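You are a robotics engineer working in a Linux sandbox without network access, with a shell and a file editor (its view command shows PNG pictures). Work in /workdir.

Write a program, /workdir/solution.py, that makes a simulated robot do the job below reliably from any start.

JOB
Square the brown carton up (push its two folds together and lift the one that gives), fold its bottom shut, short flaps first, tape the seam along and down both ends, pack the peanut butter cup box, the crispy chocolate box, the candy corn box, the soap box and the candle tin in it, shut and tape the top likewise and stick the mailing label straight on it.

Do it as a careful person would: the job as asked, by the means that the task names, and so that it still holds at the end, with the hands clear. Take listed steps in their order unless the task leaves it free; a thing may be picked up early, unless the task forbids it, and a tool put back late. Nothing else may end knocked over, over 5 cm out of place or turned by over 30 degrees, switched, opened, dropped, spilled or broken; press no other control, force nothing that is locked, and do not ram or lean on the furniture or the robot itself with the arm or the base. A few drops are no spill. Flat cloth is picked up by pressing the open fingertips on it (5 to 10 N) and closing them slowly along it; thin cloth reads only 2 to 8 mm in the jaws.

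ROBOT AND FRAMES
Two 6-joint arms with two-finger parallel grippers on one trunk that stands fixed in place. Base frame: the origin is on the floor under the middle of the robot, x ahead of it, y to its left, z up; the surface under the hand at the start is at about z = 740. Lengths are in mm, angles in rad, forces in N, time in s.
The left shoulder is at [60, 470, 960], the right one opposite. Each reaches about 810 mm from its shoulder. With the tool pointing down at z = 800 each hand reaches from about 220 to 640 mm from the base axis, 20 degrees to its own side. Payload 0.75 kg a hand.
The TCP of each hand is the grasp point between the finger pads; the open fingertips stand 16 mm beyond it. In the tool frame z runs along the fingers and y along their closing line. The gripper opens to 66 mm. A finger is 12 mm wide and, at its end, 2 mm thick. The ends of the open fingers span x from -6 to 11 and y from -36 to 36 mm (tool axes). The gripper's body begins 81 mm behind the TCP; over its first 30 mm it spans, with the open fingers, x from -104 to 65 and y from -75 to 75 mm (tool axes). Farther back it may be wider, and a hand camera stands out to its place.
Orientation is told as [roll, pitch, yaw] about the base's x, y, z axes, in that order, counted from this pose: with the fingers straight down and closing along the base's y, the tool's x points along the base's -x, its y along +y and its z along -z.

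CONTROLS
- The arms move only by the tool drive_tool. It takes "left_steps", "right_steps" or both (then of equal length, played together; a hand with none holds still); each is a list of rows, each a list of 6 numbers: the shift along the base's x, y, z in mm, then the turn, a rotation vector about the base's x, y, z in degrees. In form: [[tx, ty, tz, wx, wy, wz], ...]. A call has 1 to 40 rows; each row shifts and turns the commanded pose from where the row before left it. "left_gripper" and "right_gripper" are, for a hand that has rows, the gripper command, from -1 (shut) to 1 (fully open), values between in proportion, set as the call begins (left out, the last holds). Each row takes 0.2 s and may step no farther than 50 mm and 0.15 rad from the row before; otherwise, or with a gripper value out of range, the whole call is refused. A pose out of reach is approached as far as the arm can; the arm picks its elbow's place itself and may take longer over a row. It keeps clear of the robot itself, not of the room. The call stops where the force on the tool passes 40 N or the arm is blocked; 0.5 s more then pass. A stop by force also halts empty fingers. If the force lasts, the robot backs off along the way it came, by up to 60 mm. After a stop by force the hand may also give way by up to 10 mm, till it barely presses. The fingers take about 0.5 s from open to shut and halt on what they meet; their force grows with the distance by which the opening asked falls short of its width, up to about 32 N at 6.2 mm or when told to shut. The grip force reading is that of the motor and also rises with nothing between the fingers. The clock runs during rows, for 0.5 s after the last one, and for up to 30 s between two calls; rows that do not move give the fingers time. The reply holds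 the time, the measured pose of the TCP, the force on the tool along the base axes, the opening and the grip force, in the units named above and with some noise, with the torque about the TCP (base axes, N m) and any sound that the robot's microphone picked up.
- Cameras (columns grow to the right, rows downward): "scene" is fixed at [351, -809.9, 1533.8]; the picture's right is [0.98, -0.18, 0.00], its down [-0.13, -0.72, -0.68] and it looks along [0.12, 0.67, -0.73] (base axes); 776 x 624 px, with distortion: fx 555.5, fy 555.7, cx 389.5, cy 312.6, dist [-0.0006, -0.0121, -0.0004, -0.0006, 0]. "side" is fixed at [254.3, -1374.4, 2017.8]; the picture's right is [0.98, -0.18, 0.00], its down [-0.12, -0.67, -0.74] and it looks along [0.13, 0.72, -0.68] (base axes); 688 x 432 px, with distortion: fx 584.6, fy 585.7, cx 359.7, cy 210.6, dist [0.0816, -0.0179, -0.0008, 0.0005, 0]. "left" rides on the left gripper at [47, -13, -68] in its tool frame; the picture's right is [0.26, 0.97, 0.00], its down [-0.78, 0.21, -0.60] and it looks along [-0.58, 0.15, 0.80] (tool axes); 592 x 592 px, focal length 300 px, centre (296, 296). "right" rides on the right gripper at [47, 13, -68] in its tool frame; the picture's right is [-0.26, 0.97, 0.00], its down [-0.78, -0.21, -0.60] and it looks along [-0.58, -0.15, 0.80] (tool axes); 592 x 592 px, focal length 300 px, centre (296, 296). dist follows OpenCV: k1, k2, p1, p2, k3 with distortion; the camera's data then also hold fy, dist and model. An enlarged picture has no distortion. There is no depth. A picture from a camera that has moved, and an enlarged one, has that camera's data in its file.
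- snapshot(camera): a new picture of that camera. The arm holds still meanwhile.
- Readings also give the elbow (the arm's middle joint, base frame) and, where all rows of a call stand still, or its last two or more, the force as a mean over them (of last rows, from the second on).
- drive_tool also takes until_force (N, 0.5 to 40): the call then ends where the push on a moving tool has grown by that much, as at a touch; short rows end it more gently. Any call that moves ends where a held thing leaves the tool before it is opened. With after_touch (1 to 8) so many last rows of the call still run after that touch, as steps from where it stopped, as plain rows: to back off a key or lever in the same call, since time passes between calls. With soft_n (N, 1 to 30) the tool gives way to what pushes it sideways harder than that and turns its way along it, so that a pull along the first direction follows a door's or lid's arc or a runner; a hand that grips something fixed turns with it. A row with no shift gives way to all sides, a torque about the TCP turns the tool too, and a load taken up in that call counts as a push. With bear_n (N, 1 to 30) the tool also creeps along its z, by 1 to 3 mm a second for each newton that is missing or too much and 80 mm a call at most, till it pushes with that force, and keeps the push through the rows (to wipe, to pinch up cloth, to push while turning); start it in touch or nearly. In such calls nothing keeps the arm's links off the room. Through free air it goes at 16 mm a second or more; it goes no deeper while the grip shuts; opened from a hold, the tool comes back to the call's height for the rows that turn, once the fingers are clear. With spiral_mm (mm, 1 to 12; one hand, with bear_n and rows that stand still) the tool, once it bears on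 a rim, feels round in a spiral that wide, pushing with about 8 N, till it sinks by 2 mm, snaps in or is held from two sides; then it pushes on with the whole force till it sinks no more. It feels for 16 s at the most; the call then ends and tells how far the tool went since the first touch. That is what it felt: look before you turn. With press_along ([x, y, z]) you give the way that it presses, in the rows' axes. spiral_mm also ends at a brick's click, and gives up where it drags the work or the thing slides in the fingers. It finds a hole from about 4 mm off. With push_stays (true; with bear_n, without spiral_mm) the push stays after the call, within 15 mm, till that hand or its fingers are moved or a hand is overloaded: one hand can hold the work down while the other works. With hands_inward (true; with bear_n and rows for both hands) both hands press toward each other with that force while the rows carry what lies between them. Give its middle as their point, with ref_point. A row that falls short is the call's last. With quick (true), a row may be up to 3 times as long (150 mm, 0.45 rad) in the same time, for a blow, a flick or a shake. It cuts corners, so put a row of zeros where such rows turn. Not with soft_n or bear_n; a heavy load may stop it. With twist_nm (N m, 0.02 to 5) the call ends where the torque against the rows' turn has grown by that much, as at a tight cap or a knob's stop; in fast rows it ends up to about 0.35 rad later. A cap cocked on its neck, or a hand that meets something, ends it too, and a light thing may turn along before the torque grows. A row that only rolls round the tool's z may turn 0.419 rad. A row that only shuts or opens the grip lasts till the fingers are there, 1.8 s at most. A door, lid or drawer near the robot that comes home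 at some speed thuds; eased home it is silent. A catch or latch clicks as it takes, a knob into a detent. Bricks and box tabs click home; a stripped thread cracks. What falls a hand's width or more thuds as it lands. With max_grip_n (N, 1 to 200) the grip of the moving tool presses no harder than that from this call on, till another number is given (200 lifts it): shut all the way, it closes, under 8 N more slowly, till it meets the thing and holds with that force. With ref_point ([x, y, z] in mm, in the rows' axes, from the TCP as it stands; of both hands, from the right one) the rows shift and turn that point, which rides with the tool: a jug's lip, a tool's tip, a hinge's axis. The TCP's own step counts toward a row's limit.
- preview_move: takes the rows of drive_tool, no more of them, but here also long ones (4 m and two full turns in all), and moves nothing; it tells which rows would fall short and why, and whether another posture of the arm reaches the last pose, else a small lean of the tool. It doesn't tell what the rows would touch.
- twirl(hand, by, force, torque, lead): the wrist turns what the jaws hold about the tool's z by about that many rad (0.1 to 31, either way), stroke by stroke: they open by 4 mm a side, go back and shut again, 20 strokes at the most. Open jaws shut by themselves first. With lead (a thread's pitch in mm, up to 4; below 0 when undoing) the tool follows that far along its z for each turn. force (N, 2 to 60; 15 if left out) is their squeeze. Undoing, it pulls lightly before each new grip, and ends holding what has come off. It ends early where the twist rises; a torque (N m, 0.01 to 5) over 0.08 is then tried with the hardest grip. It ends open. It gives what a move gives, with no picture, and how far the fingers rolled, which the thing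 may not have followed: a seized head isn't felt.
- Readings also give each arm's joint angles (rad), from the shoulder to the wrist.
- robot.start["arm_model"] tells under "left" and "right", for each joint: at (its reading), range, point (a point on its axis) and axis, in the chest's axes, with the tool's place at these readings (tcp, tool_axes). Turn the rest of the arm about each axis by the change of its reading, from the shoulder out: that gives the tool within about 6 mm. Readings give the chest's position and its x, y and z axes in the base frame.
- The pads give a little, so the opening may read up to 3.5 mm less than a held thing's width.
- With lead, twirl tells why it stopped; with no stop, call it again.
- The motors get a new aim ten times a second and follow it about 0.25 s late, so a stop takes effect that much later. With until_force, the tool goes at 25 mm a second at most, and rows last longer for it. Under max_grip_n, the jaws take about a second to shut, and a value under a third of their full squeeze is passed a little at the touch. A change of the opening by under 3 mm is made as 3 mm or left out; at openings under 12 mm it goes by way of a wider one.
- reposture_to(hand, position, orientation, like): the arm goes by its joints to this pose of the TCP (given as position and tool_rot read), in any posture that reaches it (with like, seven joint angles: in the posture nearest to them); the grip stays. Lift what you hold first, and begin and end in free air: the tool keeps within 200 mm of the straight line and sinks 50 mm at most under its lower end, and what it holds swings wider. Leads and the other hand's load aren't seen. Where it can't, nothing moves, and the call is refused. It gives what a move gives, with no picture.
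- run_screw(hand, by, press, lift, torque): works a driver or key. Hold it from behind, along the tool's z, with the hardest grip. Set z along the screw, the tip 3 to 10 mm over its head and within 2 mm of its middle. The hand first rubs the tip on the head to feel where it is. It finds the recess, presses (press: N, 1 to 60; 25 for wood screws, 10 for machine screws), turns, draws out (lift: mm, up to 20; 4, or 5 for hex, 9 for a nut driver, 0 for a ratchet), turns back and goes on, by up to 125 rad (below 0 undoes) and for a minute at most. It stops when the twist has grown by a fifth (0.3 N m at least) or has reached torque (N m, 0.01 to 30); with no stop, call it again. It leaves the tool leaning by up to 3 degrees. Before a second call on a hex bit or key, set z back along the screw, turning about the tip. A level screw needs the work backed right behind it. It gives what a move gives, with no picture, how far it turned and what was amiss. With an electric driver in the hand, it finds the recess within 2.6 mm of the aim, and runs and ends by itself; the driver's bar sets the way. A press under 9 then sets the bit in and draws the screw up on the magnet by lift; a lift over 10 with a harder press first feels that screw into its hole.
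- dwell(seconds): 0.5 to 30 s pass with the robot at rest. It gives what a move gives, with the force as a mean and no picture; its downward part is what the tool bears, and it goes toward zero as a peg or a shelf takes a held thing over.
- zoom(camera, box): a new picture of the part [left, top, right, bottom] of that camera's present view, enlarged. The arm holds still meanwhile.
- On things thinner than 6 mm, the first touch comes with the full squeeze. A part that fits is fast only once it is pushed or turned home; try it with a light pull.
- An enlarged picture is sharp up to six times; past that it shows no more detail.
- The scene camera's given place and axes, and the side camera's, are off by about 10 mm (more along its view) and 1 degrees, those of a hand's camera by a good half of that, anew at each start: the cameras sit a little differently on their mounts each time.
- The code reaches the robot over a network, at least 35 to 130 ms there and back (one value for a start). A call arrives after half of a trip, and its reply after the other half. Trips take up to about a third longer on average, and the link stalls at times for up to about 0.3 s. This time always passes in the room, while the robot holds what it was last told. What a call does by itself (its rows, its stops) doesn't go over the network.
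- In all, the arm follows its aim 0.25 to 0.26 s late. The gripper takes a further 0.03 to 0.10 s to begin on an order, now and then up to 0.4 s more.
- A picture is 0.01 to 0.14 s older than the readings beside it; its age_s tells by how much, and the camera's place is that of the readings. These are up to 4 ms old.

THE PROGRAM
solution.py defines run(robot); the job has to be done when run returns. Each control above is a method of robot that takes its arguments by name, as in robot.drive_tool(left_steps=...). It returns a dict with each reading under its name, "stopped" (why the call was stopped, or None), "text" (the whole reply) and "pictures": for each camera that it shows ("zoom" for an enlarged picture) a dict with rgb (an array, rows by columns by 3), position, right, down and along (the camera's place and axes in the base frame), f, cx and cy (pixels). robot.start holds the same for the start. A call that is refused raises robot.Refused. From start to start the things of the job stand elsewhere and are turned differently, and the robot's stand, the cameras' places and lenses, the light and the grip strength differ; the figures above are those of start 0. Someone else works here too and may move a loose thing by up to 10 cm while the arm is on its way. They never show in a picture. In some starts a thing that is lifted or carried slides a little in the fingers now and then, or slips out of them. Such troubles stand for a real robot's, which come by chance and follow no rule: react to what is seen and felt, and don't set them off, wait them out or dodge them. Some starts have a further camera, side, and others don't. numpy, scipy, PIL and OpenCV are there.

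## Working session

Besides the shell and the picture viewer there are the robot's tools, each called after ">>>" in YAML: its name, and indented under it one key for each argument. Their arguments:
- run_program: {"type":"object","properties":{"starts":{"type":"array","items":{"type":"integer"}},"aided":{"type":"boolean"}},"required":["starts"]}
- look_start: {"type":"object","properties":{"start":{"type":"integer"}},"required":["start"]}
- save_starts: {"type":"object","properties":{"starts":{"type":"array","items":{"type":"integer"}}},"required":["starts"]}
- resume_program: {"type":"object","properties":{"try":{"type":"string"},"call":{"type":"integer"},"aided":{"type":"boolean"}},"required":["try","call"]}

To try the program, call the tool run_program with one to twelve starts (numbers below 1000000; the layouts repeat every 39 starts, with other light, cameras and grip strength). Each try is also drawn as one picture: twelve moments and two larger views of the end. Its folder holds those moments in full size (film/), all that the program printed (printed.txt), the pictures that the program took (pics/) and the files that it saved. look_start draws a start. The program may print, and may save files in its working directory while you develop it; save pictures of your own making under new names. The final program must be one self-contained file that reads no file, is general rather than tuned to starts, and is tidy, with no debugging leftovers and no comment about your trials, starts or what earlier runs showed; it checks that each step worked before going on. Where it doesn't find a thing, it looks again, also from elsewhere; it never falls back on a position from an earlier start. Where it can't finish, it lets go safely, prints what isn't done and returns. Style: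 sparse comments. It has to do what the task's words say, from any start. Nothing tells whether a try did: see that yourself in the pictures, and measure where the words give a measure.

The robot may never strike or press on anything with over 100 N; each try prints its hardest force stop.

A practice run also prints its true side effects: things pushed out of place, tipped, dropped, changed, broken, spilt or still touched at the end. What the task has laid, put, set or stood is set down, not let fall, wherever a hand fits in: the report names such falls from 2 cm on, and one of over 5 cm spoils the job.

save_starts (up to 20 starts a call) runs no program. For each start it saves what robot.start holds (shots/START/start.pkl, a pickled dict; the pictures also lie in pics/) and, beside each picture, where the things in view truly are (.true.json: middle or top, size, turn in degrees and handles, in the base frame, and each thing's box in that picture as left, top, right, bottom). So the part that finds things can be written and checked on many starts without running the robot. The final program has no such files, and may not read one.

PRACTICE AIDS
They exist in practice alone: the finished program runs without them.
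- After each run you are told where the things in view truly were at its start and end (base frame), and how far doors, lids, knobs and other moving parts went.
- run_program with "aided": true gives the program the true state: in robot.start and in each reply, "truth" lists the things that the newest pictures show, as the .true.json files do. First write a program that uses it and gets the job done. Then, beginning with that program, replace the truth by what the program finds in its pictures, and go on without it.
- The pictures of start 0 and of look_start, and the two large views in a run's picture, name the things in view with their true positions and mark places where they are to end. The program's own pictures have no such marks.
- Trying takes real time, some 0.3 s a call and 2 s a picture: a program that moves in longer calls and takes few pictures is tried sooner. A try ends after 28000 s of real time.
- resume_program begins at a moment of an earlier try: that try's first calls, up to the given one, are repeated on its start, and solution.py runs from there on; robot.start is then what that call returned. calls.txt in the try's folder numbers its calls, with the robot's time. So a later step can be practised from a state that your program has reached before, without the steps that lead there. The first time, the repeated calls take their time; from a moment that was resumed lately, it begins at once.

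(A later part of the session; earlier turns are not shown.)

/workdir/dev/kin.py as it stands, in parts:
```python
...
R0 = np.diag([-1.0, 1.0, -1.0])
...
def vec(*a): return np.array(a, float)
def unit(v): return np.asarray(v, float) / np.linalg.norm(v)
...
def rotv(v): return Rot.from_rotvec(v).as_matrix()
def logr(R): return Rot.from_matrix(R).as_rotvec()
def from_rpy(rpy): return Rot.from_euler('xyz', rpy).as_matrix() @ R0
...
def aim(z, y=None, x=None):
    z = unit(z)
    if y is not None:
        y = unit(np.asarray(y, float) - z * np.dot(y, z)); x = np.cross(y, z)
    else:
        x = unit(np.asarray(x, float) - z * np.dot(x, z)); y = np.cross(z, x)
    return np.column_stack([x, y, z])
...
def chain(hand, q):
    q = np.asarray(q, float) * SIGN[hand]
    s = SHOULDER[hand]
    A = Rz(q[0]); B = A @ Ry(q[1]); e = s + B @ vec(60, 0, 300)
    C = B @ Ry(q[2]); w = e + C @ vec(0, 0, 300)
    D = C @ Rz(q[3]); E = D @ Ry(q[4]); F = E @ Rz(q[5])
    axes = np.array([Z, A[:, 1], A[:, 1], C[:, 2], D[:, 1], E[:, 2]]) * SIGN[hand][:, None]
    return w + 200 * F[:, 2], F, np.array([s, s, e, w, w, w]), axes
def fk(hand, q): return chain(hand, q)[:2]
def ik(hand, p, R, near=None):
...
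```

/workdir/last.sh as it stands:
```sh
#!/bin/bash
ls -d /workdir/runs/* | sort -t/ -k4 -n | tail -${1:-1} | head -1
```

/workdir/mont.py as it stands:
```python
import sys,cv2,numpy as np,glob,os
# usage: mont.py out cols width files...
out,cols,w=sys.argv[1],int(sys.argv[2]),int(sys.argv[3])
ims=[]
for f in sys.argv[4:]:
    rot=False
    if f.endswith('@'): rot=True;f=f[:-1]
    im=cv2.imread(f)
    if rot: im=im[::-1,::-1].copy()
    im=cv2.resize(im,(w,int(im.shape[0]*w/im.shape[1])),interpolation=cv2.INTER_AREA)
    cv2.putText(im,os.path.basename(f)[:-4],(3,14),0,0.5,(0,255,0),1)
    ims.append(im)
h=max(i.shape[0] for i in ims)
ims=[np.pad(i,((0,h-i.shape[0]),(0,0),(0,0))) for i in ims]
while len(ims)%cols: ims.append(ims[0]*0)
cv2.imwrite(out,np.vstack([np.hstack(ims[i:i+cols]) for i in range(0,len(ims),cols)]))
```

>>> run_program:
  starts: [24]

```text
start 24: the program ran to its end; ended at 213 s after 125 calls; force stops 0; side effects: none; picture: runs/006_start24/film.png
truly, at the start (base frame, mm): brown carton middle [439.0, 75.0, 742.0], turned -90.0 degrees; peanut butter cup box middle [592.0, 317.0, 760.0], turned -72.0 degrees; brown carton inside top [394.0, 75.0, 828.0], turned -90.0 degrees; crispy chocolate box middle [504.0, 288.0, 759.0], turned -70.0 degrees; candy corn box middle [550.0, 445.0, 761.0], turned -75.0 degrees; soap box middle [463.0, 412.0, 761.0], turned -72.0 degrees; candle tin middle [471.0, 512.0, 764.0], turned -162.0 degrees; mailing label middle [464.0, -469.0, 821.0], turned -90.0 degrees; brown carton back bottom flap middle [345.0, -95.0, 752.0], turned to 0.0 degrees (shut 90.0, open 0.0); brown carton front bottom flap middle [345.0, 75.0, 742.0], turned to 0.0 degrees (shut 90.0, open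 0.0); brown carton back wall middle [439.0, -95.0, 752.0], turned to 178.0 degrees (shut 90.0, open 0.0); brown carton left bottom flap middle [349.0, 110.0, 749.0], turned to 0.0 degrees (shut 90.0, open 0.0); brown carton left wall middle [439.0, 110.0, 749.0], turned to 2.0 degrees (shut 90.0, open 0.0); brown carton back top flap middle [533.0, -95.0, 752.0], turned to 0.0 degrees (shut 90.0, open 0.0); brown carton front top flap middle [533.0, 75.0, 742.0], turned to 0.0 degrees (shut 90.0, open 0.0); brown carton right top flap middle [529.0, -130.0, 745.0], turned to -0.0 degrees (shut 90.0, open 0.0)
truly, at the end (base frame, mm): brown carton middle [439.0, 75.0, 742.0], turned -90.0 degrees; peanut butter cup box middle [592.0, 317.0, 760.0], turned -72.0 degrees; brown carton inside top [394.0, 75.0, 828.0], turned -90.0 degrees; crispy chocolate box middle [504.0, 288.0, 759.0], turned -70.0 degrees; candy corn box middle [550.0, 445.0, 761.0], turned -75.0 degrees; soap box middle [463.0, 412.0, 761.0], turned -72.0 degrees; candle tin middle [471.0, 512.0, 764.0], turned -162.0 degrees; mailing label middle [464.0, -469.0, 821.0], turned -90.0 degrees; brown carton right bottom flap middle [349.0, -130.0, 745.0], turned to -0.0 degrees (shut 90.0, open 0.0); black tape gun middle [458.0, -326.0, 775.0], turned 0.0 degrees; brown carton back bottom flap middle [345.0, -95.0, 752.0], turned to 0.0 degrees (shut 90.0, open 0.0); brown carton right wall middle [439.0, -130.0, 745.0], turned to 2.0 degrees (shut 90.0, open 0.0); brown carton left bottom flap middle [349.0, 110.0, 749.0], turned to 0.0 degrees (shut 90.0, open 0.0); brown carton back wall middle [439.0, -95.0, 752.0], turned to 178.0 degrees (shut 90.0, open 0.0); brown carton left wall middle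 [439.0, 110.0, 749.0], turned to 2.0 degrees (shut 90.0, open 0.0); tool board middle [459.0, -395.0, 743.0], turned -90.0 degrees
truly, parts that move: brown carton back bottom flap turns from 90 (shut) to 0 (open) degrees: 0 at the start, 0 to 0 on the way, 0 at the end; brown carton front bottom flap turns from 90 (shut) to 0 (open) degrees: 0 at the start, 0 to 0 on the way, 0 at the end; brown carton back wall turns from 90 (shut) to 0 (open) degrees: 178 at the start, 178 to 178 on the way, 178 at the end; brown carton left bottom flap turns from 90 (shut) to 0 (open) degrees: 0 at the start, 0 to 0 on the way, 0 at the end; brown carton left wall turns from 90 (shut) to 0 (open) degrees: 2 at the start, 2 to 2 on the way, 2 at the end; brown carton back top flap turns from 90 (shut) to 0 (open) degrees: 0 at the start, 0 to 0 on the way, 0 at the end; brown carton front top flap turns from 90 (shut) to 0 (open) degrees: 0 at the start, 0 to 0 on the way, 0 at the end; brown carton right top flap turns from 90 (shut) to 0 (open) degrees: -0 at the start, -0 to -0 on the way, -0 at the end
```

```bash
cd /workdir; D=$(./last.sh); cat $D/log.txt; python3 mont.py v/a.png 3 592 $(ls $D/pics/*left.png | sed -n 2,4p); cat > /tmp/a.py <<E
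import pickle,numpy as np
np.set_printoptions(precision=1,suppress=True,linewidth=200)
d=pickle.load(open('$D/data.pkl','rb'))
for h in ['left','right']:
    D=[x for x in d if x[0]==h]
    E=[];V=[];prev=None
    for _,qs,q,F,T in D:
        if prev is not None:
            qq=np.array([prev]+qs); E.append(qq[-1]-q); V.append(qq[-1]-qq[max(0,len(qq)-4)])
        prev=qs[-1]
    E=np.array(E)*1000;V=np.array(V)*1000
    for j in range(6):
        a=E[V[:,j]>40,j];b=E[V[:,j]<-40,j]
        print(h,j,'pos',len(a),a.mean().round(1),a.std().round(1),'neg',len(b),b.mean().round(1),b.std().round(1))
E
python3 /tmp/a.py
```

```text
left 0 pos 13 14.9 8.5 neg 13 10.2 9.9
left 1 pos 21 7.5 5.6 neg 18 -13.3 8.9
left 2 pos 30 8.3 6.9 neg 19 -6.6 7.2
left 3 pos 22 -3.5 12.0 neg 24 -15.8 10.9
left 4 pos 23 1.4 7.4 neg 24 -8.9 7.6
left 5 pos 24 13.0 9.6 neg 27 6.9 16.2
right 0 pos 11 12.3 4.9 neg 17 7.0 4.1
right 1 pos 20 -1.8 14.6 neg 20 -19.1 15.6
right 2 pos 28 39.2 14.1 neg 22 28.0 20.9
right 3 pos 22 -10.1 8.5 neg 24 -22.0 11.0
right 4 pos 25 -24.7 16.9 neg 24 -35.4 10.5
right 5 pos 21 25.7 20.0 neg 24 19.0 22.1
```

View /workdir/v/a.png

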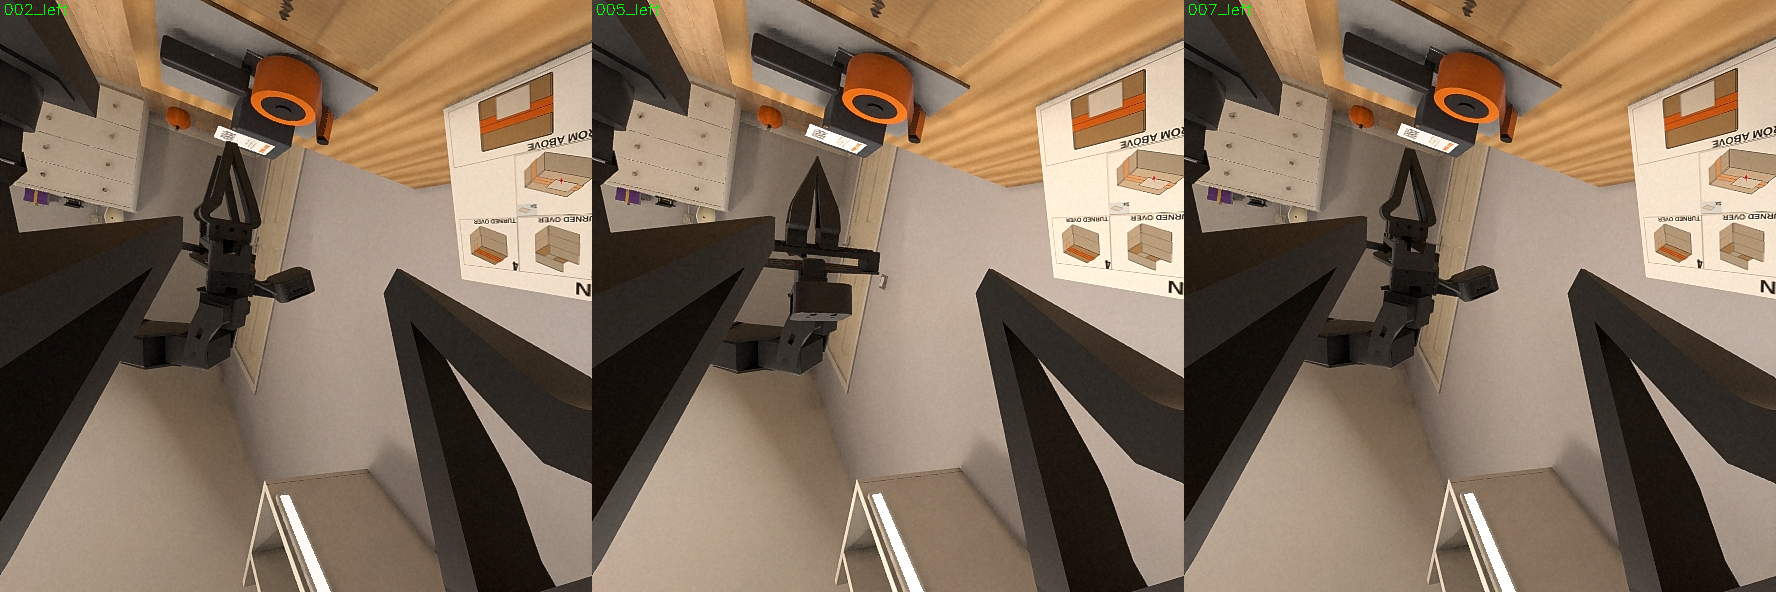

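```bash
cd /workdir; D=$(./last.sh); cat > /tmp/a.py <<E
import sys; sys.path.insert(0,'/workdir/dev')
from kin import *
import pickle,numpy as np
from scipy.optimize import least_squares
np.set_printoptions(precision=1,suppress=True,linewidth=200)
d=pickle.load(open('$D/data.pkl','rb'))
for h in ['left','right']:
    D=[x for x in d if x[0]==h]
    for i,(_,qs,q,F,T) in enumerate(D):
        if i<8 or i%10==0:
            p,R=fk(h,qs[-1]);p2,R2=fk(h,q); print(h,i,p,p2-p,np.degrees(logr(R2@R.T)))
    def res(x,show=False):
        out=[];qm=D[4][2].copy()
        for _,qs,q,F,T in D[5:]:
            for qc in qs:
                p,R=fk(h,qc); qc=ik(h,p+x[:3],R@rotv(x[3:6]/1000),qc)
                qm=np.clip(qm,qc-x[6:12]/1000,qc+x[6:12]/1000)
            out.append((qm-q)*1000); qm=q.copy()
        return np.array(out) if show else np.ravel(out)
    s=least_squares(res,np.r_[np.zeros(6),np.ones(6)*5],loss='soft_l1',diff_step=None,x_scale=1)
    print(h,s.x,res(s.x,True).std(0),res(s.x,True).mean(0))
E
python3 /tmp/a.py
```

```text
left 0 [ 400.  130. 1050.] [-2.5  0.  -4.3] [ 0.2  0.8 -0.7]
left 1 [ 400.  300. 1000.] [-2.2 -0.6 -0. ] [-0.4  0.2 -0.3]
left 2 [451.  237.4 926.6] [-3.9  2.4 -0.9] [ 0.2  0.5 -0.3]
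left 3 [336.4 352.4 948.1] [ 0.6 -1.1  0.8] [ 0.2  0.2 -0.1]
left 4 [328.9 343.2 943.5] [-0.4  1.1  0.9] [ 0.1  0.5 -0.1]
left 5 [398.  312.9 971.5] [-1.7  0.7  1.6] [-0.3  0.1 -0. ]
left 6 [373.8 183.  984.7] [-3.1  0.7  2.1] [0.6 0.  0.4]
left 7 [380.7 193.  978.5] [-1.2  1.3  1.4] [0.  0.3 0.7]
left 10 [487.  275.7 955.8] [ -0.3   0.  -11.9] [0.6 1.5 0. ]
left 20 [ 346.5  347.1 1046.3] [-0.5  0.3  4.1] [-1.  -0.1 -0.5]
left 30 [ 405.4  220.5 1070.1] [ 1.2  2.4 -0.8] [-0.1 -0.1 -0.1]
left 40 [416.3 279.7 964. ] [-2.5  3.1  0.6] [-0.6  0.6  0.2]
left 50 [332.8 349.6 983.8] [0.  4.9 4.9] [-0.6 -0.2  0.3]
left 60 [ 338.7  372.4 1065.2] [8.8 2.9 1.6] [-0.7  0.6  0.2]
left 70 [ 424.1  222.9 1016.7] [ 5.4  3.7 -4.7] [-0.5  1.8 -0.1]
left [ 2.1  2.2  2.8 11.8 -2.  -2.7  3.  11.3  7.4  4.2  2.9  3.7] [ 7.2  5.9  6.5 10.2  5.8 12.7] [-0.7 -5.9 -4.5  1.8 -2.  -1.4]
right 0 [ 400. -130.  960.] [ 0.8  1.  -6.5] [-0.1  0.9 -0.2]
right 1 [ 400. -130.  960.] [-1.1 -0.9  1.4] [-0.3  2.  -0.3]
right 2 [ 400. -130.  960.] [ 2.2 -1.5 -5.5] [-0.4  0.8  0. ]
right 3 [ 400. -300. 1000.] [2.9 2.1 1.2] [0.4 0.6 0.1]
right 4 [ 445.3 -352.4 1007. ] [-1.5 -0.5  6.4] [1.2 0.6 0.7]
right 5 [ 410.3 -177.1  939.9] [-0.4 -2.4  4.6] [ 0.7  0.3 -0.3]
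right 6 [ 408.7 -171.7  942. ] [ 1.5 -0.8  1.4] [ 0.6  1.1 -0.2]
right 7 [ 499.2 -226.8 1019.7] [ 1.  -0.5  3.8] [ 0.1  0.5 -0.9]
right 10 [ 332.8 -385.9 1077. ] [2.4 0.7 2.6] [ 0.9  1.6 -0.4]
right 20 [ 483.5 -292.2 1078.2] [5.2 1.2 0.4] [-0.1  1.6  1.2]
right 30 [ 436.2 -210.4 1089.8] [ 3.8 -1.6  7.5] [ 1.1  0.6 -1. ]
right 40 [ 427.3 -218.7 1044.8] [ 4.4 -1.  10.4] [ 0.6 -0.1  0.3]
right 50 [ 376.7 -351.4  996.1] [3.5 1.8 7.7] [0.9 0.5 0.3]
right 60 [ 416.3 -424.4  921.6] [3.5 2.2 6.7] [0.6 0.8 0.9]
right 70 [ 437.3 -200.7 1022.7] [ 1.2 -0.4  7.2] [ 0.2  0.2 -0.1]
right [  3.2   0.3  10.7 -17.   -0.9  -4.6   3.5  12.8   9.2   4.5   5.1   2.9] [3.9 8.3 9.2 6.3 7.2 7.5] [ 0.4 -8.1 -6.5 -0.6 -0.8  0.9]
```

```bash
cd /workdir; D=$(./last.sh); cat > /tmp/a.py <<E
import sys; sys.path.insert(0,'/workdir/dev')
from kin import *
import pickle,numpy as np
from scipy.optimize import least_squares
np.set_printoptions(precision=2,suppress=True,linewidth=200)
d=pickle.load(open('$D/data.pkl','rb'))
for h in ['left','right']:
    D=[x for x in d if x[0]==h]
    TT=[];EE=[];VV=[];prev=D[0][1][-1];JJ=[]
    for i,(_,qs,q,F,T) in enumerate(D):
        p,R,pts,ax=chain(h,q)
        J=np.vstack([np.cross(ax,(p-pts)/1000).T,ax.T]);JJ.append(J)
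        tau=-J.T@np.r_[F,T]; TT.append(tau); EE.append((qs[-1]-q)*1000)
        qq=np.array([prev]+qs);VV.append(qq[-1]-qq[max(0,len(qq)-4)]);prev=qs[-1]
    TT=np.array(TT);EE=np.array(EE);VV=np.array(VV)*1000
    for j in range(6):
        a=TT[VV[:,j]>40,j];b=TT[VV[:,j]<-40,j]
        dt=np.diff(TT[:,j]);de=np.diff(EE[:,j])
        print(h,j,'tau pos',a.mean().round(2),a.std().round(2),'neg',b.mean().round(2),b.std().round(2),'K',(dt@dt/(dt@de)*1000).round(1),(dt@de/(de@de)*1000).round(1),np.corrcoef(dt,de)[0,1].round(2))
    if h=='right':
      for i in range(4,24): print(len(D[i][1]),VV[i].round(0),EE[i].round(0),TT[i])
E
python3 /tmp/a.py
```

```text
left 0 tau pos 0.08 0.25 neg -0.03 0.18 K -2091.5 -1.4 -0.03
left 1 tau pos -0.19 0.34 neg -0.01 0.19 K -587.1 -1.5 -0.05
left 2 tau pos 1.15 0.38 neg -1.25 0.32 K 148.8 92.1 0.79
left 3 tau pos -0.02 0.13 neg -0.02 0.11 K -202.4 -0.7 -0.06
left 4 tau pos -0.51 0.51 neg 0.6 0.49 K -162.8 -60.9 -0.61
left 5 tau pos -0.0 0.03 neg 0.01 0.03 K -20.2 -0.3 -0.13
right 0 tau pos -0.15 0.29 neg -0.19 0.5 K 758.0 12.8 0.13
right 1 tau pos -0.36 0.58 neg -0.07 0.29 K 200.8 7.9 0.2
right 2 tau pos 1.34 0.34 neg -1.54 0.38 K 298.6 39.3 0.36
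right 3 tau pos 0.07 0.16 neg 0.03 0.17 K 215.5 1.5 0.08
right 4 tau pos -0.74 0.71 neg 0.7 0.42 K -561.3 -9.6 -0.13
right 5 tau pos -0.0 0.02 neg -0.0 0.02 K 7.6 0.2 0.17
6 [  30.   38.   -2. -249.    7.   74.] [  9.  15.   9. -23.  -8.  34.] [ 0.56 -0.02 -0.88 -0.04 -0.59 -0.02]
10 [  55.  140. -168.  112.   76.  -54.] [  8.  14.  -6. -11.  -3.   5.] [-0.13 -0.85 -1.84 -0.15 -0.98  0.01]
2 [ 13. -18.  20.  -5. -34.  26.] [ 11.  -7.  17. -18. -16.  13.] [ 0.12  0.07  1.15  0.15  0.85 -0.01]
19 [ -66.   70. -106.  150.   71.   34.] [  4.  -1.  10. -11.  -4. -23.] [-1.44 -0.32 -1.56  0.18 -1.67 -0.  ]
9 [ -41. -186.  290.  -63. -208.  194.] [ -1.  -2.  16.  -8. -13.  -5.] [ 0.33  0.02  1.37 -0.32  0.8  -0.02]
3 [ -4. -21. -45.  -0.  22.  29.] [ -5.   1.  -1.  -0.  -8. -16.] [ 0.08 -0.82 -0.55  0.2   0.19  0.01]
12 [ 110.  -62.   -3. -192.   83. -197.] [ 18. -21.  33. -23. -28.  17.] [ 0.02 -0.9  -0.7  -0.16  0.3   0.01]
20 [ -6.  34.  45.  34. -91.   1.] [  8.  26.  23. -17. -38.  20.] [-0.11  0.6   0.71 -0.01  0.02  0.03]
1 [ -32.   -3.   44.   12.  -30. -105.] [  9.  22.  19. -19. -35.  18.] [-0.25  0.09  0.49 -0.13  0.14  0.  ]
21 [-17.   6. -12.  -7. -30. 126.] [  2.  25.  -2. -12. -24.  17.] [-0.06 -0.15 -1.45 -0.04 -0.95 -0.02]
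10 [ 108.  -39.   60. -159.   22.  258.] [  6.  20.  12. -10. -13.  27.] [ 0.03 -0.05  1.22  0.18  0.83 -0.02]
4 [ 33. -45.  12.  50.   6. -30.] [  5.  19.  16.  -4. -19.  21.] [-0.03 -0.01  1.31  0.22  0.89 -0.01]
9 [ -36.  154. -220.   50.  127. -400.] [ 14.  17.   2. -33. -21.  37.] [ 0.21 -0.13 -1.29  0.11 -0.74  0.04]
10 [110. -65. -30. -80. 215. 154.] [ 12.  -7.  22. -14. -14.  45.] [-0.09 -0.59 -0.54 -0.26  0.17  0.03]
3 [ -65.  -76.   71.   41. -108. -152.] [  7.  -6.  39.  -9. -23.  34.] [-0.43 -0.2   1.06  0.07  0.71 -0.02]
23 [ -21.  137. -193.   37.   99.  -10.] [  2.   4.  22.  -9. -20.  12.] [ 0.14 -0.18 -1.53  0.03 -1.26  0.01]
18 [  59.  -33.   58. -133.  -38.  122.] [ 12. -19.  36. -19.  -8.  51.] [-0.62  0.08  1.62  0.34  1.21  0.04]
4 [  5. -21. -15. -38.   5.  -7.] [ 12. -22.  25. -16.  -2.  44.] [-0.07 -1.35 -0.96 -0.53  0.   -0.04]
21 [ 12. -17.  63.  54. -49. -18.] [ 12.  -1.  24. -16. -19.  32.] [-0.32  0.02  1.4   0.23  0.85  0.03]
11 [ -99.  127. -246.  127.  146. -117.] [  8.  -3.  26. -15. -26.  10.] [-0.12 -0.44 -1.57  0.05 -1.08 -0.03]
```

```bash
cd /workdir; D=$(./last.sh); cat > /tmp/a.py <<E
import sys; sys.path.insert(0,'/workdir/dev')
from kin import *
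import pickle,numpy as np
np.set_printoptions(precision=1,suppress=True,linewidth=200)
d=pickle.load(open('$D/data.pkl','rb'))
for h in ['left','right']:
    D=[x for x in d if x[0]==h]
    E=[]
    for i,(_,qs,q,F,T) in enumerate(D):
        p,R=fk(h,qs[-1]);p2,R2=fk(h,q);E.append(np.r_[p2-p,np.degrees(logr(R2@R.T))])
    E=np.array(E)
    for k in range(0,70,10): print(h,k,E[k:k+10].mean(0),E[k:k+10].std(0))
    for nd in [None,2,1,0]:
        p0,Ra=fk(h,D[3][1][-1]);pc,Rc=p0,Ra;E=[]
        for _,qs,q,F,T in D[4:]:
            for qc in qs:
                p,R=fk(h,qc);row=np.r_[p-p0,np.degrees(logr(R@Ra.T))];p0,Ra=p,R
                if nd is not None: row=row.round(nd)
                pc=pc+row[:3];Rc=rotv(np.radians(row[3:]))@Rc
            p2,R2=fk(h,q);E.append(np.r_[p2-pc,np.degrees(logr(R2@Rc.T))])
        print(h,nd,np.std(E,0))
E
python3 /tmp/a.py
```

```text
left 0 [-1.8  0.5  0.3  0.   0.3 -0. ] [1.2 1.2 1.8 0.3 0.2 0.4]
left 10 [ 0.5 -0.2 -4.1 -0.2  1.   0. ] [1.  1.  4.8 0.5 0.6 0.3]
left 20 [ 0.1  0.7 -0.  -0.4  0.4  0. ] [0.8 0.9 3.7 0.5 0.5 0.4]
left 30 [ 1.4  2.  -5.3  0.   0.9 -0. ] [1.8 1.1 5.  0.6 0.6 0.2]
left 40 [-0.3  2.9  0.4 -0.4  0.3  0.1] [1.2 1.1 2.3 0.4 0.6 0.4]
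left 50 [ 2.5  4.   0.5 -0.5  0.4  0.2] [1.9 0.8 4.3 0.4 0.5 0.3]
left 60 [ 4.   4.1  0.9 -0.6  0.6  0.3] [2.3 1.1 1.7 0.3 0.3 0.3]
left None [2.3 1.9 4.4 0.5 0.6 0.3]
left 2 [2.2 1.9 4.4 0.4 0.5 0.3]
left 1 [1.6 1.1 4.2 1.5 1.4 1. ]
left 0 [ 9.8  8.5 10.6 20.8 18.8 24.1]
right 0 [ 0.5  0.1  1.2  0.3  0.8 -0.2] [1.7 1.6 4.  0.5 0.5 0.4]
right 10 [0.2 0.3 8.1 0.7 0.3 0.4] [2.4 0.9 3.4 0.4 0.8 0.4]
right 20 [ 2.2 -0.6  4.3  0.4  1.   0.3] [2.2 1.8 3.6 0.5 0.6 0.6]
right 30 [ 4.8 -0.5  6.3  0.8  0.9  0.3] [2.7 1.  3.7 0.3 0.9 0.7]
right 40 [ 4.5 -1.   2.6  0.3  1.2  0.4] [1.3 1.3 5.  0.5 0.6 0.3]
right 50 [2.9 1.5 5.2 0.4 1.2 0.5] [1.4 1.1 3.2 0.2 0.7 0.3]
right 60 [3.2 0.5 5.6 0.2 0.6 0.5] [1.6 1.3 1.9 0.4 0.3 0.2]
right None [2.5 1.6 3.8 0.4 0.7 0.5]
right 2 [2.6 1.6 3.8 0.5 0.7 0.5]
right 1 [2.  1.4 3.8 1.8 2.3 2. ]
right 0 [ 6.4 12.9 11.  18.6 19.1 28. ]
```

```bash
cd /workdir; D=$(./last.sh); cat > /tmp/a.py <<E
import sys; sys.path.insert(0,'/workdir/dev')
from kin import *
import pickle,numpy as np
from scipy.optimize import least_squares
np.set_printoptions(precision=1,suppress=True,linewidth=200)
d=pickle.load(open('$D/data.pkl','rb'))
for h in ['left','right']:
    D=[x for x in d if x[0]==h]
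    p0,Ra=fk(h,D[3][1][-1]);pc,Rc=p0,Ra;P=[]
    for _,qs,q,F,T in D[4:]:
        ps=[]
        for qc in qs:
            p,R=fk(h,qc);row=np.r_[(p-p0).round(1),np.degrees(logr(R@Ra.T)).round(2)];p0,Ra=p,R
            pc=pc+row[:3];Rc=rotv(np.radians(row[3:]))@Rc;ps.append((pc,Rc))
        P.append((ps,q))
    def res(x,show=False):
        out=[];qm=D[3][2].copy();V=[]
        for ps,q in P:
            q0=qm.copy()
            for p,R in ps:
                qc=ik(h,p+x[:3],rotv(x[3:6]/1000)@R,qm)
                qm=np.clip(qm,qc-x[6:12]/1000,qc+x[6:12]/1000)
            out.append((qm-q)*1000);V.append(np.r_[qc-q,qc-qm]*1000); qm=q.copy()
        return (np.array(out),np.array(V)) if show else np.ravel(out)
    s=least_squares(res,np.r_[np.zeros(6),np.ones(6)*5],loss='soft_l1')
    o,V=res(s.x,True)
    print(h,s.x,o.std(0),o.mean(0))
    if h=='left': print(np.c_[V[:24,:6],V[:24,6:]].round(0))
E
python3 /tmp/a.py
```

```text
left [-0.8  0.2 -0.  -0.1  6.1  0.1  2.9  9.7  6.   2.8  2.5  3.8] [3.3 6.4 5.6 8.2 5.2 8.3] [ 0.1 -3.8 -1.1  0.7  1.1 -0.1]
[[  4.  -1.   5.  -1.  -8.   5.   3. -10.   6.  -3.  -3.   4.]
 [  1.   7.  -5.  -1.   4.   2.   3.  10.  -6.  -3.   3.  -4.]
 [ -4.  10.  -8.   8.   5. -11.  -3.  10.  -6.   3.  -3.  -4.]
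 [  3.   5.  -6.  -1.   4.  -6.   3.  10.  -6.  -3.   3.   2.]
 [ -4.   3.   0.  -1.   2.   5.  -3.   8.   6.  -3.  -3.   4.]
 [  4.   8. -17.   0.  12.  -3.   3.  10.  -6.   3.   3.  -4.]
 [  1. -26.   1.   2.   2.   2.   3. -10.   6.   3.  -3.   4.]
 [ -1. -25.   4.   5.   3.  -9.  -3. -10.   6.   3.  -3.  -4.]
 [  5. -19.   4.  -6.   3.  10.   3. -10.   6.  -3.  -2.   4.]
 [  3.   7. -14.  -2.  13.   5.   3.  10.  -6.  -3.   3.   4.]
 [  3. -17.   5. -18.   3.  16.  -3. -10.   6.  -3.  -3.   0.]
 [ -3.  -7.   6.   8.   1.  -6.  -3. -10.   6.   3.  -3.  -4.]
 [  0.  11.   1.   8.   2. -12.   3.  10.   6.  -3.  -2.   4.]
 [  5.  -2.  -2.  -9.   0.  -2.   0.  10.  -6.  -3.   3.  -4.]
 [  8. -20.  11.  -7.  -9.   4.   3. -10.   6.   3.  -3.  -4.]
 [  9. -18.  12. -13. -10.   7.   3. -10.   6.  -3.  -3.   4.]
 [  3.   9.   3.  -4.   4.  10.   3.   8.   5.  -3.   3.   4.]
 [-10.   8.   6.  31.  -2. -28.  -3.  10.   6.   3.  -3.  -4.]
 [-11. -10.   6.  33.   2. -38.  -3. -10.   6.   3.  -3.  -4.]
 [  4.   5.   3.  -4.  -2.   3.   3.  10.  -6.  -3.   3.  -4.]
 [  1.  10.   3.  -0.  -2.  -6.  -3.  10.   0.   3.   3.  -4.]
 [  8.  -1.   2. -12.  -5.   7.   3.   1.   2.  -3.   2.   4.]
 [  7.  -6.   6. -12.  -5.   7.   3.  10.  -6.  -3.  -3.   4.]
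 [ -4.   2.   7.   1.  -6.   4.  -3.  10.   6.   3.  -3.   4.]]
right [ 0.7  0.2  4.7 12.8  4.  -2.   2.6 11.  10.   4.4  4.7 -2.5] [ 4.1  6.7  7.6 10.7  7.9 11.7] [-0.6 -3.1 -1.2 -0.2  0.4  1.1]
```

```bash
cd /workdir; D=$(./last.sh); cat > dev/sfm.py <<'E'
import sys; sys.path.insert(0,'/workdir/dev')
from kin import *
import pickle,numpy as np,cv2
from scipy.optimize import least_squares
from scipy.sparse import lil_matrix
np.set_printoptions(precision=1,suppress=True,linewidth=200)
D=sys.argv[1]
recs=pickle.load(open(D+'/recs.pkl','rb'))
sift=cv2.SIFT_create(contrastThreshold=0.02)
cams=[];F=[]
masks={}
for h in ('left','right'):
    st=np.array([r['pictures'][h]['rgb'].max(2) for hh,r in recs if hh==h])
    masks[h]=cv2.erode((np.percentile(st,80,axis=0)>70).astype(np.uint8),np.ones((11,11)))
for h,r in recs:
    p=r['pictures'][h]
    g=cv2.cvtColor(p['rgb'],cv2.COLOR_RGB2GRAY)
    k,d=sift.detectAndCompute(g,masks[h])
    F.append((np.array([x.pt for x in k]),d))
    cams.append((np.array(p['position']),Rot.from_matrix(np.column_stack([p['right'],p['down'],p['along']])).as_matrix(),p['f']))
par={}
def find(a):
    while par.setdefault(a,a)!=a: a=par[a]
    return a
bf=cv2.BFMatcher()
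for i in range(len(F)):
    for j in range(i):
        if len(F[i][0])<8 or len(F[j][0])<8: continue
        m=[a for a,b in bf.knnMatch(F[i][1],F[j][1],k=2) if a.distance<0.7*b.distance]
        if len(m)<12: continue
        a=(F[i][0][[x.queryIdx for x in m]]-295.75)/299.6;b=(F[j][0][[x.trainIdx for x in m]]-295.75)/299.6
        E,inl=cv2.findEssentialMat(a,b,np.eye(3),cv2.RANSAC,0.999,1/300)
        if inl is None or inl.sum()<12: continue
        for x,ok in zip(m,inl.ravel()):
            if ok: par[find((i,x.queryIdx))]=find((j,x.trainIdx))
tr={}
for a in list(par): tr.setdefault(find(a),[]).append(a)
tr=[t for t in tr.values() if len(t)>=4 and len({a[0] for a in t})==len(t)]
obs=[];P=[]
for t in tr:
    A=np.zeros((3,3));b=np.zeros(3)
    for i,k in t:
        d=unit(cams[i][1]@np.r_[(F[i][0][k]-295.75)/299.6,1]);M=np.eye(3)-np.outer(d,d);A+=M;b+=M@cams[i][0]
    x=np.linalg.solve(A,b)
    if not(600<x[2]<1100 and 200<x[0]<1000) or np.linalg.eigvalsh(A)[0]<0.02: continue
    for i,k in t: obs.append((i,len(P),*F[i][0][k]))
    P.append(x)
obs=np.array(obs);ci=obs[:,0].astype(int);pi=obs[:,1].astype(int);uv=(obs[:,2:]-295.75)/299.6
P=np.array(P);N=len(cams);print(len(P),len(obs),np.bincount(ci,minlength=N))
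C=np.array([c[0] for c in cams]);Rs=np.array([c[1] for c in cams]);C0=C.copy();R00=Rs.copy()
def hat(v):
    H=np.zeros(v.shape[:-1]+(3,3));H[...,0,1]=-v[...,2];H[...,0,2]=v[...,1];H[...,1,0]=v[...,2];H[...,1,2]=-v[...,0];H[...,2,0]=-v[...,1];H[...,2,1]=v[...,0];return H
for it in range(40):
    d=P[pi]-C[ci];c=np.einsum('nji,nj->ni',Rs[ci],d);r=(c[:,:2]/c[:,2:]-uv)*300
    Jp=np.zeros((len(c),2,3));Jp[:,0,0]=Jp[:,1,1]=1/c[:,2];Jp[:,:,2]=-c[:,:2]/c[:,2:]**2;Jp=300*Jp@Rs[ci].transpose(0,2,1)
    Jc=np.concatenate([-Jp,Jp@hat(d)],2)
    s=max(0.5,20*0.7**it);w=1/(1+(r**2).sum(1)/s**2)/0.3**2
    H=np.zeros((6*N+3*len(P),)*2);g=np.zeros(len(H))
    for n in range(len(c)):
        idx=np.r_[6*ci[n]+np.arange(6),6*N+3*pi[n]+np.arange(3)];J=np.c_[Jc[n],Jp[n]]
        H[np.ix_(idx,idx)]+=w[n]*J.T@J;g[idx]+=w[n]*J.T@r[n]
    for i in range(N):
        W=np.r_[np.ones(3)/10**2,np.ones(3)/0.06**2];k=6*i+np.arange(6);H[k,k]+=W;g[k]+=W*np.r_[C[i]-C0[i],logr(Rs[i]@R00[i].T)]
    x=-np.linalg.solve(H+1e-6*np.eye(len(H)),g)
    for i in range(N): C[i]+=x[6*i:6*i+3];Rs[i]=rotv(x[6*i+3:6*i+6])@Rs[i]
    P+=x[6*N:].reshape(-1,3)
print('med',np.median(np.abs(r)))
cov=np.linalg.inv(H+1e-6*np.eye(len(H)))
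out=[]
for i,(h,r) in enumerate(recs):
    out.append(dict(h=h,q=np.delete(r[h+'_joint angles'],2),C0=C0[i],R0=R00[i],C=C[i],R=Rs[i],n=(ci==i).sum(),tp=np.array(r[h+'_position']),tR=from_rpy(r[h+'_tool_rot'])))
pickle.dump((out,P,obs),open(D+'/ba.pkl','wb'))
for h in ('left','right'):
    for o in out:
        if o['h']==h and o['n']>15: print(h,o['n'],np.degrees(o['q']).round(0),o['C']-o['C0'],np.degrees(logr(o['R']@o['R0'].T)),np.degrees(o['tR'].T@logr(o['R']@o['R0'].T)))
E
time python3 dev/sfm.py $D
```

```text
824 5381 [178  79 116 102  77  69  49  73   6 122 191  91 130  46  74  50 252  65 200  70 147 128 130  65 198 161 142  78 150  28 130  61  71 127 215  66  96 133 175  97  97 123 179  95 129  83 128 109]
med 0.13986788369111866Traceback (most recent call last):
  File "/workdir/dev/sfm.py", line 71, in <module>
    out.append(dict(h=h,q=np.delete(r[h+'_joint angles'],2),C0=C0[i],R0=R00[i],C=C[i],R=Rs[i],n=(ci==i).sum(),tp=np.array(r[h+'_position']),tR=from_rpy(r[h+'_tool_rot'])))
                                    ~^^^^^^^^^^^^^^^^^^^
KeyError: 'left_joint angles'

real	0m54.682s
user	0m57.388s
sys	0m2.289s
```

```bash
cd /workdir; D=$(./last.sh); python3 - <<E
import sys; sys.path.insert(0,'/workdir/dev')
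from kin import *
import pickle
np.set_printoptions(precision=4,suppress=True,linewidth=200)
recs=pickle.load(open('$D/recs.pkl','rb')); print(recs[0][1].keys())
for h in ('left','right'):
  M=[];T=[];f=[]
  for s in range(40):
    d=pickle.load(open(f'shots/{s}/start.pkl','rb'));p=d['pictures'][h]
    R=from_rpy(d[h+'_tool_rot']);M.append(R.T@np.column_stack([p['right'],p['down'],p['along']]));T.append(R.T@(p['position']-np.array(d[h+'_position'])));f.append((p['f'],p['cx'],p['cy'],'dist' in p))
  print(h,np.mean(M,0),np.std(M,0).max(),np.mean(T,0),np.std(T,0),np.mean(f,0),np.std(f,0))
E
python3 - <<'E'
s=open('/workdir/dev/sfm.py').read()
s=s.replace("""    out.append(dict(h=h,q=np.delete(r[h+'_joint angles'],2),C0=C0[i],R0=R00[i],C=C[i],R=Rs[i],n=(ci==i).sum(),tp=np.array(r[h+'_position']),tR=from_rpy(r[h+'_tool_rot'])))""",
"""    sg=1 if h=='left' else -1
    M=aim(vec(-0.58,0.154*sg,0.80),x=vec(0.257*sg,0.966,0));tR=R00[i]@M.T;tp=C0[i]-tR@vec(47,-12.6*sg,-68)
    out.append(dict(h=h,q=ik(h,tp,tR),C0=C0[i],R0=R00[i],C=C[i],R=Rs[i],n=(ci==i).sum(),tp=tp,tR=tR))""")
open('/workdir/dev/sfm.py','w').write(s)
E
python3 dev/sfm.py $D | tail -50
```

```text
dict_keys(['stopped', 'text', 'taken', 'pictures'])
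left [[ 0.2561 -0.7757 -0.5768]
 [ 0.9666  0.2056  0.1528]
 [ 0.     -0.5967  0.8025]] 0.001226167019771217 [ 47.5591 -12.5991 -67.7816] [0.2391 0.2381 0.1486] [299.6 296.  296.    0. ] [0. 0. 0. 0.]
right [[-0.256  -0.7757 -0.5769]
 [ 0.9667 -0.2054 -0.1527]
 [-0.0001 -0.5968  0.8024]] 0.0011365817657976278 [ 47.5239  12.605  -67.7515] [0.4187 0.3818 0.2373] [299.6 296.  296.    0. ] [0. 0. 0. 0.]
824 5381 [178  79 116 102  77  69  49  73   6 122 191  91 130  46  74  50 252  65 200  70 147 128 130  65 198 161 142  78 150  28 130  61  71 127 215  66  96 133 175  97  97 123 179  95 129  83 128 109]
med 0.13986788369111866
left 178 [34. 17. 94. -9. 63. 45.] [ 0.7 -1.6 -5.1] [ 2.  -1.7 -1.4] [-1.5 -1.9  1.6]
left 116 [ 32.  22.  81. -13. 105.  37.] [ 0.  -0.6 -5.9] [ 2.5 -2.1 -0.9] [-2.4 -2.3 -0.8]
left 77 [ 23.  16.  98. -30.  75.  67.] [ 1.5 -2.7 -2.3] [ 2.  -1.5 -1.4] [-0.4 -2.7  0.7]
left 49 [ 7. 37. 63. 51. 99. 15.] [ -5.8  -8.8 -10.3] [ 3.3 -0.2 -1.2] [-3.5 -0.3 -0.3]
left 191 [14. 11. 75.  0. 83. -3.] [ 0.2 -2.7 -6.8] [ 3.  -1.1 -0.1] [-3.1 -0.2  0.7]
left 130 [ 36. -11. 107. -21.  84.  41.] [ 3.8  0.4 -6. ] [ 1.9 -2.2 -0.6] [-1.6 -2.4  0.3]
left 74 [ 31.   5.  97. -11. 103.  42.] [ 1.3  0.2 -7.7] [ 2.4 -2.  -0.7] [-1.9 -2.4 -0.7]
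left 252 [30. 12. 71. -5. 94.  1.] [ 0.3 -1.9 -7.1] [ 2.7 -2.   0.1] [-3.3 -0.5  0. ]
left 200 [ 16. -10. 110.  28.  57.   8.] [ 0.5 -2.3 -9.9] [ 2.8 -0.8 -1. ] [-2.4 -0.2  2. ]
left 147 [ 23.  25.  77. -12.  95.  21.] [ 0.2 -2.  -4.8] [ 2.8 -1.6 -0.9] [-3.  -1.6 -0.2]
left 130 [ 30.   1. 107.  11.  58.  56.] [-1.1 -1.1 -8.5] [ 2.  -1.5 -1.4] [-1.  -1.8  2. ]
left 198 [ 16.   7. 102.  -9.  58.   5.] [ 2.5 -2.7 -4.5] [ 2.8 -1.3 -1.2] [-2.7 -0.7  1.7]
left 142 [ 12.  28.  61.   3. 113.  -7.] [-2.  -4.4 -7.3] [ 3.4 -1.2 -0.4] [-3.5  0.  -1. ]
left 150 [  3.   6. 110.  32.  57.  -8.] [-1.1 -3.1 -8.9] [ 2.9 -0.2 -1.7] [-2.6  0.4  2.1]
left 130 [ 14.  14. 100.  26.  56.  31.] [-3.2 -3.4 -8.5] [ 2.5 -0.6 -1.7] [-2.  -1.   2.1]
left 71 [ 34.   4. 104. -16.  95.  46.] [ 3.   1.1 -6.6] [ 2.1 -2.1 -1.1] [-1.8 -2.7 -0.2]
left 215 [33. 20. 64. -4. 83. 26.] [-0.7 -1.6 -7. ] [ 2.3 -1.8  0. ] [-2.5 -1.5  0.6]
left 96 [27. 13. 86. 28. 81. 35.] [ -2.4  -1.8 -10.7] [ 2.5 -1.2 -0.9] [-2.5 -1.4  0.9]
left 175 [ 33.  30.  73. -13.  76.  41.] [-0.2 -1.7 -4.5] [ 2.2 -1.8 -0.9] [-1.9 -2.1  0.8]
left 97 [42. 20. 69. -0. 99. 55.] [-0.7 -0.  -8.4] [ 1.9 -2.1 -0.2] [-1.4 -2.5 -0.2]
left 179 [ 29.  13. 100. -14.  73.  20.] [ 2.8 -1.  -4.3] [ 2.4 -1.8 -1.4] [-2.8 -1.5  0.9]
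left 129 [-11. -17. 125.  35.  72. -11.] [  0.   -2.7 -10.6] [ 3.1  0.5 -1.3] [-3.1  0.6  1.3]
left 128 [ 33.   3. 109.   3.  69.  50.] [ 0.8  0.  -7.3] [ 2.1 -1.7 -1.4] [-1.5 -2.2  1.4]
right 79 [ 30.   8.  93. -27.  82.  33.] [-1.4  4.1  1.9] [ 1.9  2.7 -1.2] [-1.8  3.   0.4]
right 102 [ 14.  42.  43.  44. 111.  18.] [ 4.6 -9.6  6. ] [ 4.3 -0.1  0.6] [-3.5  0.4 -2.4]
right 69 [ 25.  -8.  97. -12. 101.   3.] [1.4 6.3 1.6] [3.2 2.2 0.1] [-3.7  0.8 -0.9]
right 73 [ 11.  -2. 118.   3.  55.  47.] [0.7 3.2 7.3] [ 2.9  1.3 -1.7] [-1.3  2.5  2.2]
right 122 [ 19.   8. 101.  -5.  64.  10.] [0.3 3.3 5. ] [ 2.7  1.5 -1.3] [-2.7  1.1  1.6]
right 91 [ 20.  34.  52.  -5. 112.  29.] [ 1.6 -1.1  6.9] [3.4 1.9 0.5] [-2.7  2.2 -1.7]
right 46 [ 45.  -0. 107. -23.  68.  59.] [ 0.8 -0.7  3. ] [ 1.   3.1 -1.5] [-0.1  3.4  1.2]
right 50 [22. 29. 69.  6. 80. 24.] [ 2.3 -1.1  7.4] [ 2.7  1.6 -0.5] [-2.7  1.7  0.6]
right 65 [19. 18. 89. 38. 67. 38.] [ 4.3 -4.8  8.2] [ 3.   0.5 -0.8] [-2.6  1.6  0.9]
right 70 [ 17.  -0.  94. -16.  71.  12.] [-2.3  5.2  2.4] [ 2.6  1.7 -0.6] [-2.6  1.5  1.1]
right 128 [24. 15. 82. -3. 74.  9.] [0.6 1.1 4.4] [ 2.6  1.7 -0.5] [-2.9  0.9  1. ]
right 65 [24.  0. 97. -6. 70. 49.] [-1.1  1.5  4.3] [ 2.3  2.  -0.7] [-1.1  2.7  1.2]
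right 161 [18. 10. 86. 38. 79. 14.] [ 5.1 -3.4  7.4] [ 3.4  0.4 -0.2] [-3.4  0.4  0.2]
right 78 [ 24.  35.  39.  -5. 113.  35.] [ 0.8 -0.9  5.9] [2.5 2.  1.3] [-1.9  2.3 -1.7]
right 28 [ 35.  21.  60. -15.  96.  81.] [ 0.5  4.8 -0.8] [0.7 3.2 0. ] [ 1.8  2.7 -0.4]
right 61 [ 21.  14.  72.  20. 108.  32.] [ 4.9 -2.   7.5] [3.5 1.4 0.7] [-2.9  2.  -1.6]
right 127 [ 10. -11. 110.  -2.  57. -16.] [-1.1  5.6  2.3] [ 3.   0.8 -0.8] [-2.5 -0.4  2. ]
right 66 [ 25.  21.  89. -29.  81.  56.] [-1.4  2.7  4.9] [ 2.3  2.9 -1.9] [-0.6  4.1  0.3]
right 133 [ 28. -11. 110. -39.  70.   7.] [-3.8  5.6 -1.8] [ 2.2  2.4 -1.4] [-2.8  1.8  1.1]
right 97 [ 32.  -3. 102.   6.  46.  39.] [ 2.9 -1.7  4.6] [ 1.6  2.1 -1.1] [-0.5  1.5  2.3]
right 123 [ 22.  -7. 111.  21.  43.  48.] [ 1.9 -1.6  3.8] [ 2.1  1.4 -1.1] [-0.6  1.2  2.4]
right 95 [ 33.   7. 104.   8.  40.  32.] [ 3.5 -2.4  4.2] [ 1.6  1.7 -1.8] [-0.6  1.   2.7]
right 83 [ 21.  33.  58.  39. 109.  42.] [ 5.3 -8.6  7.3] [4.1 0.5 0.5] [-2.9  2.  -2.2]
right 109 [ 37.   0. 115.   4.  56.  27.] [3.9 1.9 4.4] [ 1.8  2.  -1.7] [-1.8  1.5  2.1]
```

```bash
cd /workdir; D=$(./last.sh); cat > dev/fitarm.py <<'E'
import sys; sys.path.insert(0,'/workdir/dev')
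from kin import *
import pickle
from scipy.optimize import least_squares
np.set_printoptions(precision=2,suppress=True,linewidth=200)
out,P,obs=pickle.load(open(sys.argv[1]+'/ba.pkl','rb'))
data=pickle.load(open(sys.argv[1]+'/data.pkl','rb'))
out=[o for o in out if o['n']>40]
MT={h:np.array([[0.2561*s,-0.7757,-0.5768],[0.9666,0.2055*s,0.1528*s],[0,-0.5967,0.8025]]) for h,s in(('left',1),('right',-1))}
for o in out:
    h=o['h'];M=Rot.from_matrix(MT[h]).as_matrix();o['M']=M;o['t']=vec(47.55,-12.6*(1 if h=='left' else -1),-67.77)
    R=o['R0']@M.T;o['q']=ik(h,o['C0']-R@o['t'],R)
    k=min((x for x in data if x[0]==h),key=lambda x:np.abs(x[2]-o['q']).max());o['dir']=np.sign(k[1][-1]-k[1][max(0,len(k[1])-3)])
def grav(h,q):
    p,R,pts,ax=chain(h,q)
    ms=[(0.8,(pts[1]*0.3+pts[2]*0.7),2),(0.75,(pts[2]+pts[3])/2,3),(0.75,p+R@vec(-12,0,-115),6)]
    t=np.zeros(6)
    for m,c,n in ms: t[:n]+=np.einsum('ij,ij->i',ax[:n],np.cross((c-pts[:n])/1000,-9.81*m*Z))
    return t
for mode in range(4):
    def res(x,show=False):
        r=[]
        G=rotv(np.radians(x[:3]))
        for o in out:
            h=o['h'];y=x[7:19] if h=='left' else x[19:31];g=grav(h,o['q'])
            dq=y[:6].copy()
            if mode>0: dq+=x[31:37]*g
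            if mode==2: dq+=x[37:43]*o['dir']
            if mode==3: dq+=x[37:43]*np.tanh(g/0.03)
            p,R=fk(h,o['q']+np.radians(dq));C=p+R@(o['t']+y[6:9]);Rc=R@rotv(np.radians(y[9:12]))@o['M']
            Cm=G@(o['C']-vec(450,0,800))*(1+x[6]/100)+vec(450,0,800)+x[3:6]
            r.append(np.r_[Cm-C,np.degrees(logr(G@o['R']@Rc.T))*5])
        if show: return np.array(r)
        pr=np.r_[np.zeros(7),np.tile(np.r_[np.ones(6)/2,np.ones(3)/3,np.ones(3)/0.4],2),np.ones(12)/2]
        return np.r_[np.ravel(r),x*pr]
    s=least_squares(res,np.zeros(43));r=res(s.x,True)
    print('mode',mode,'rms',r[:,:3].std(0),r[:,3:].std(0)/5,'\n gauge',s.x[:7],'\n L',s.x[7:19],'\n R',s.x[19:31],'\n comp',s.x[31:37],'bl',s.x[37:])
E
python3 dev/fitarm.py $D
```

```text
mode 0 rms [0.43 0.5  0.5 ] [0.1  0.09 0.05] 
 gauge [ 0.14  0.35 -0.18 -1.09 -2.62 -1.39  1.4 ] 
 L [ 1.17  0.02 -0.11 -2.95 -0.51  0.65 -0.17  1.06  2.64 -0.4   0.63 -0.04] 
 R [-1.81 -0.06  0.03  4.19  1.18 -1.69 -1.33 -1.49 -4.37  0.43 -0.45 -0.05] 
 comp [0. 0. 0. 0. 0. 0.] bl [0. 0. 0. 0. 0. 0.]
mode 1 rms [0.44 0.5  0.5 ] [0.1  0.09 0.05] 
 gauge [ 0.14  0.38 -0.18 -1.41 -2.6  -1.78  1.42] 
 L [ 1.17 -0.03 -0.   -2.93 -0.53  0.64 -0.09  1.1   2.73 -0.4   0.62 -0.04] 
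 R [-1.82 -0.11  0.13  4.21  1.16 -1.7  -1.27 -1.51 -4.21  0.43 -0.45 -0.05] 
 comp [-0.    0.01 -0.02  0.06  0.16 -0.41] bl [0. 0. 0. 0. 0. 0.]
mode 2 rms [0.44 0.49 0.48] [0.1  0.08 0.05] 
 gauge [ 0.14  0.36 -0.17 -1.3  -2.52 -1.6   1.41] 
 L [ 1.17 -0.03 -0.07 -2.96 -0.53  0.65 -0.04  1.14  2.73 -0.41  0.64 -0.04] 
 R [-1.81 -0.11  0.06  4.21  1.16 -1.69 -1.28 -1.45 -4.22  0.43 -0.45 -0.05] 
 comp [-0.    0.01 -0.   -0.03  0.08 -0.3 ] bl [ 0.    0.01 -0.01 -0.03 -0.03 -0.01]
mode 3 rms [0.44 0.5  0.49] [0.1  0.08 0.05] 
 gauge [ 0.14  0.38 -0.17 -1.42 -2.57 -1.87  1.42] 
 L [ 1.17  0.02 -0.03 -2.93 -0.54  0.65 -0.07  1.1   2.73 -0.41  0.62 -0.04] 
 R [-1.81 -0.06  0.1   4.21  1.13 -1.7  -1.26 -1.52 -4.2   0.44 -0.45 -0.05] 
 comp [ 0.    0.01 -0.02 -0.03  0.26  0.22] bl [-0.   -0.05  0.07  0.02 -0.02 -0.05]
```

```bash
cd /workdir
python3 - <<'E'
import sys; sys.path.insert(0,'/workdir/dev')
from kin import *
import pickle,cv2
rows=[]
for h,sg in (('left',1),('right',-1)):
  row=[]
  M=np.array([[0.2561*sg,-0.7757,-0.5768],[0.9666,0.2055*sg,0.1528*sg],[0,-0.5967,0.8025]]);t=vec(47.55,-12.6*sg,-67.77)
  for s in (16,24,29):
    im=pickle.load(open(f'shots/{s}/start.pkl','rb'))['pictures'][h]['rgb'][:,:,::-1]
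    im=(255*(im/255.)**0.5).astype(np.uint8)
    for y in (-33,33):
        def pr(p): c=M.T@(p-t);return c[:2]/c[2]*299.6+296
        c=pr(vec(0,y,10)).astype(int)
        cr=cv2.resize(im[c[1]-40:c[1]+40,c[0]-40:c[0]+40],None,fx=3,fy=3,interpolation=cv2.INTER_CUBIC)
        for p in (vec(-6,y,16),vec(6,y,16),vec(6,y*35/33,16),vec(0,y,0)):
            u=(pr(p)-c+40)*3;cv2.circle(cr,tuple(u.astype(int)),2,(0,0,255),-1)
        row.append(cr)
  rows.append(np.hstack(row))
cv2.imwrite('v/a.png',np.vstack(rows))
E
```

```text
(no output)
```

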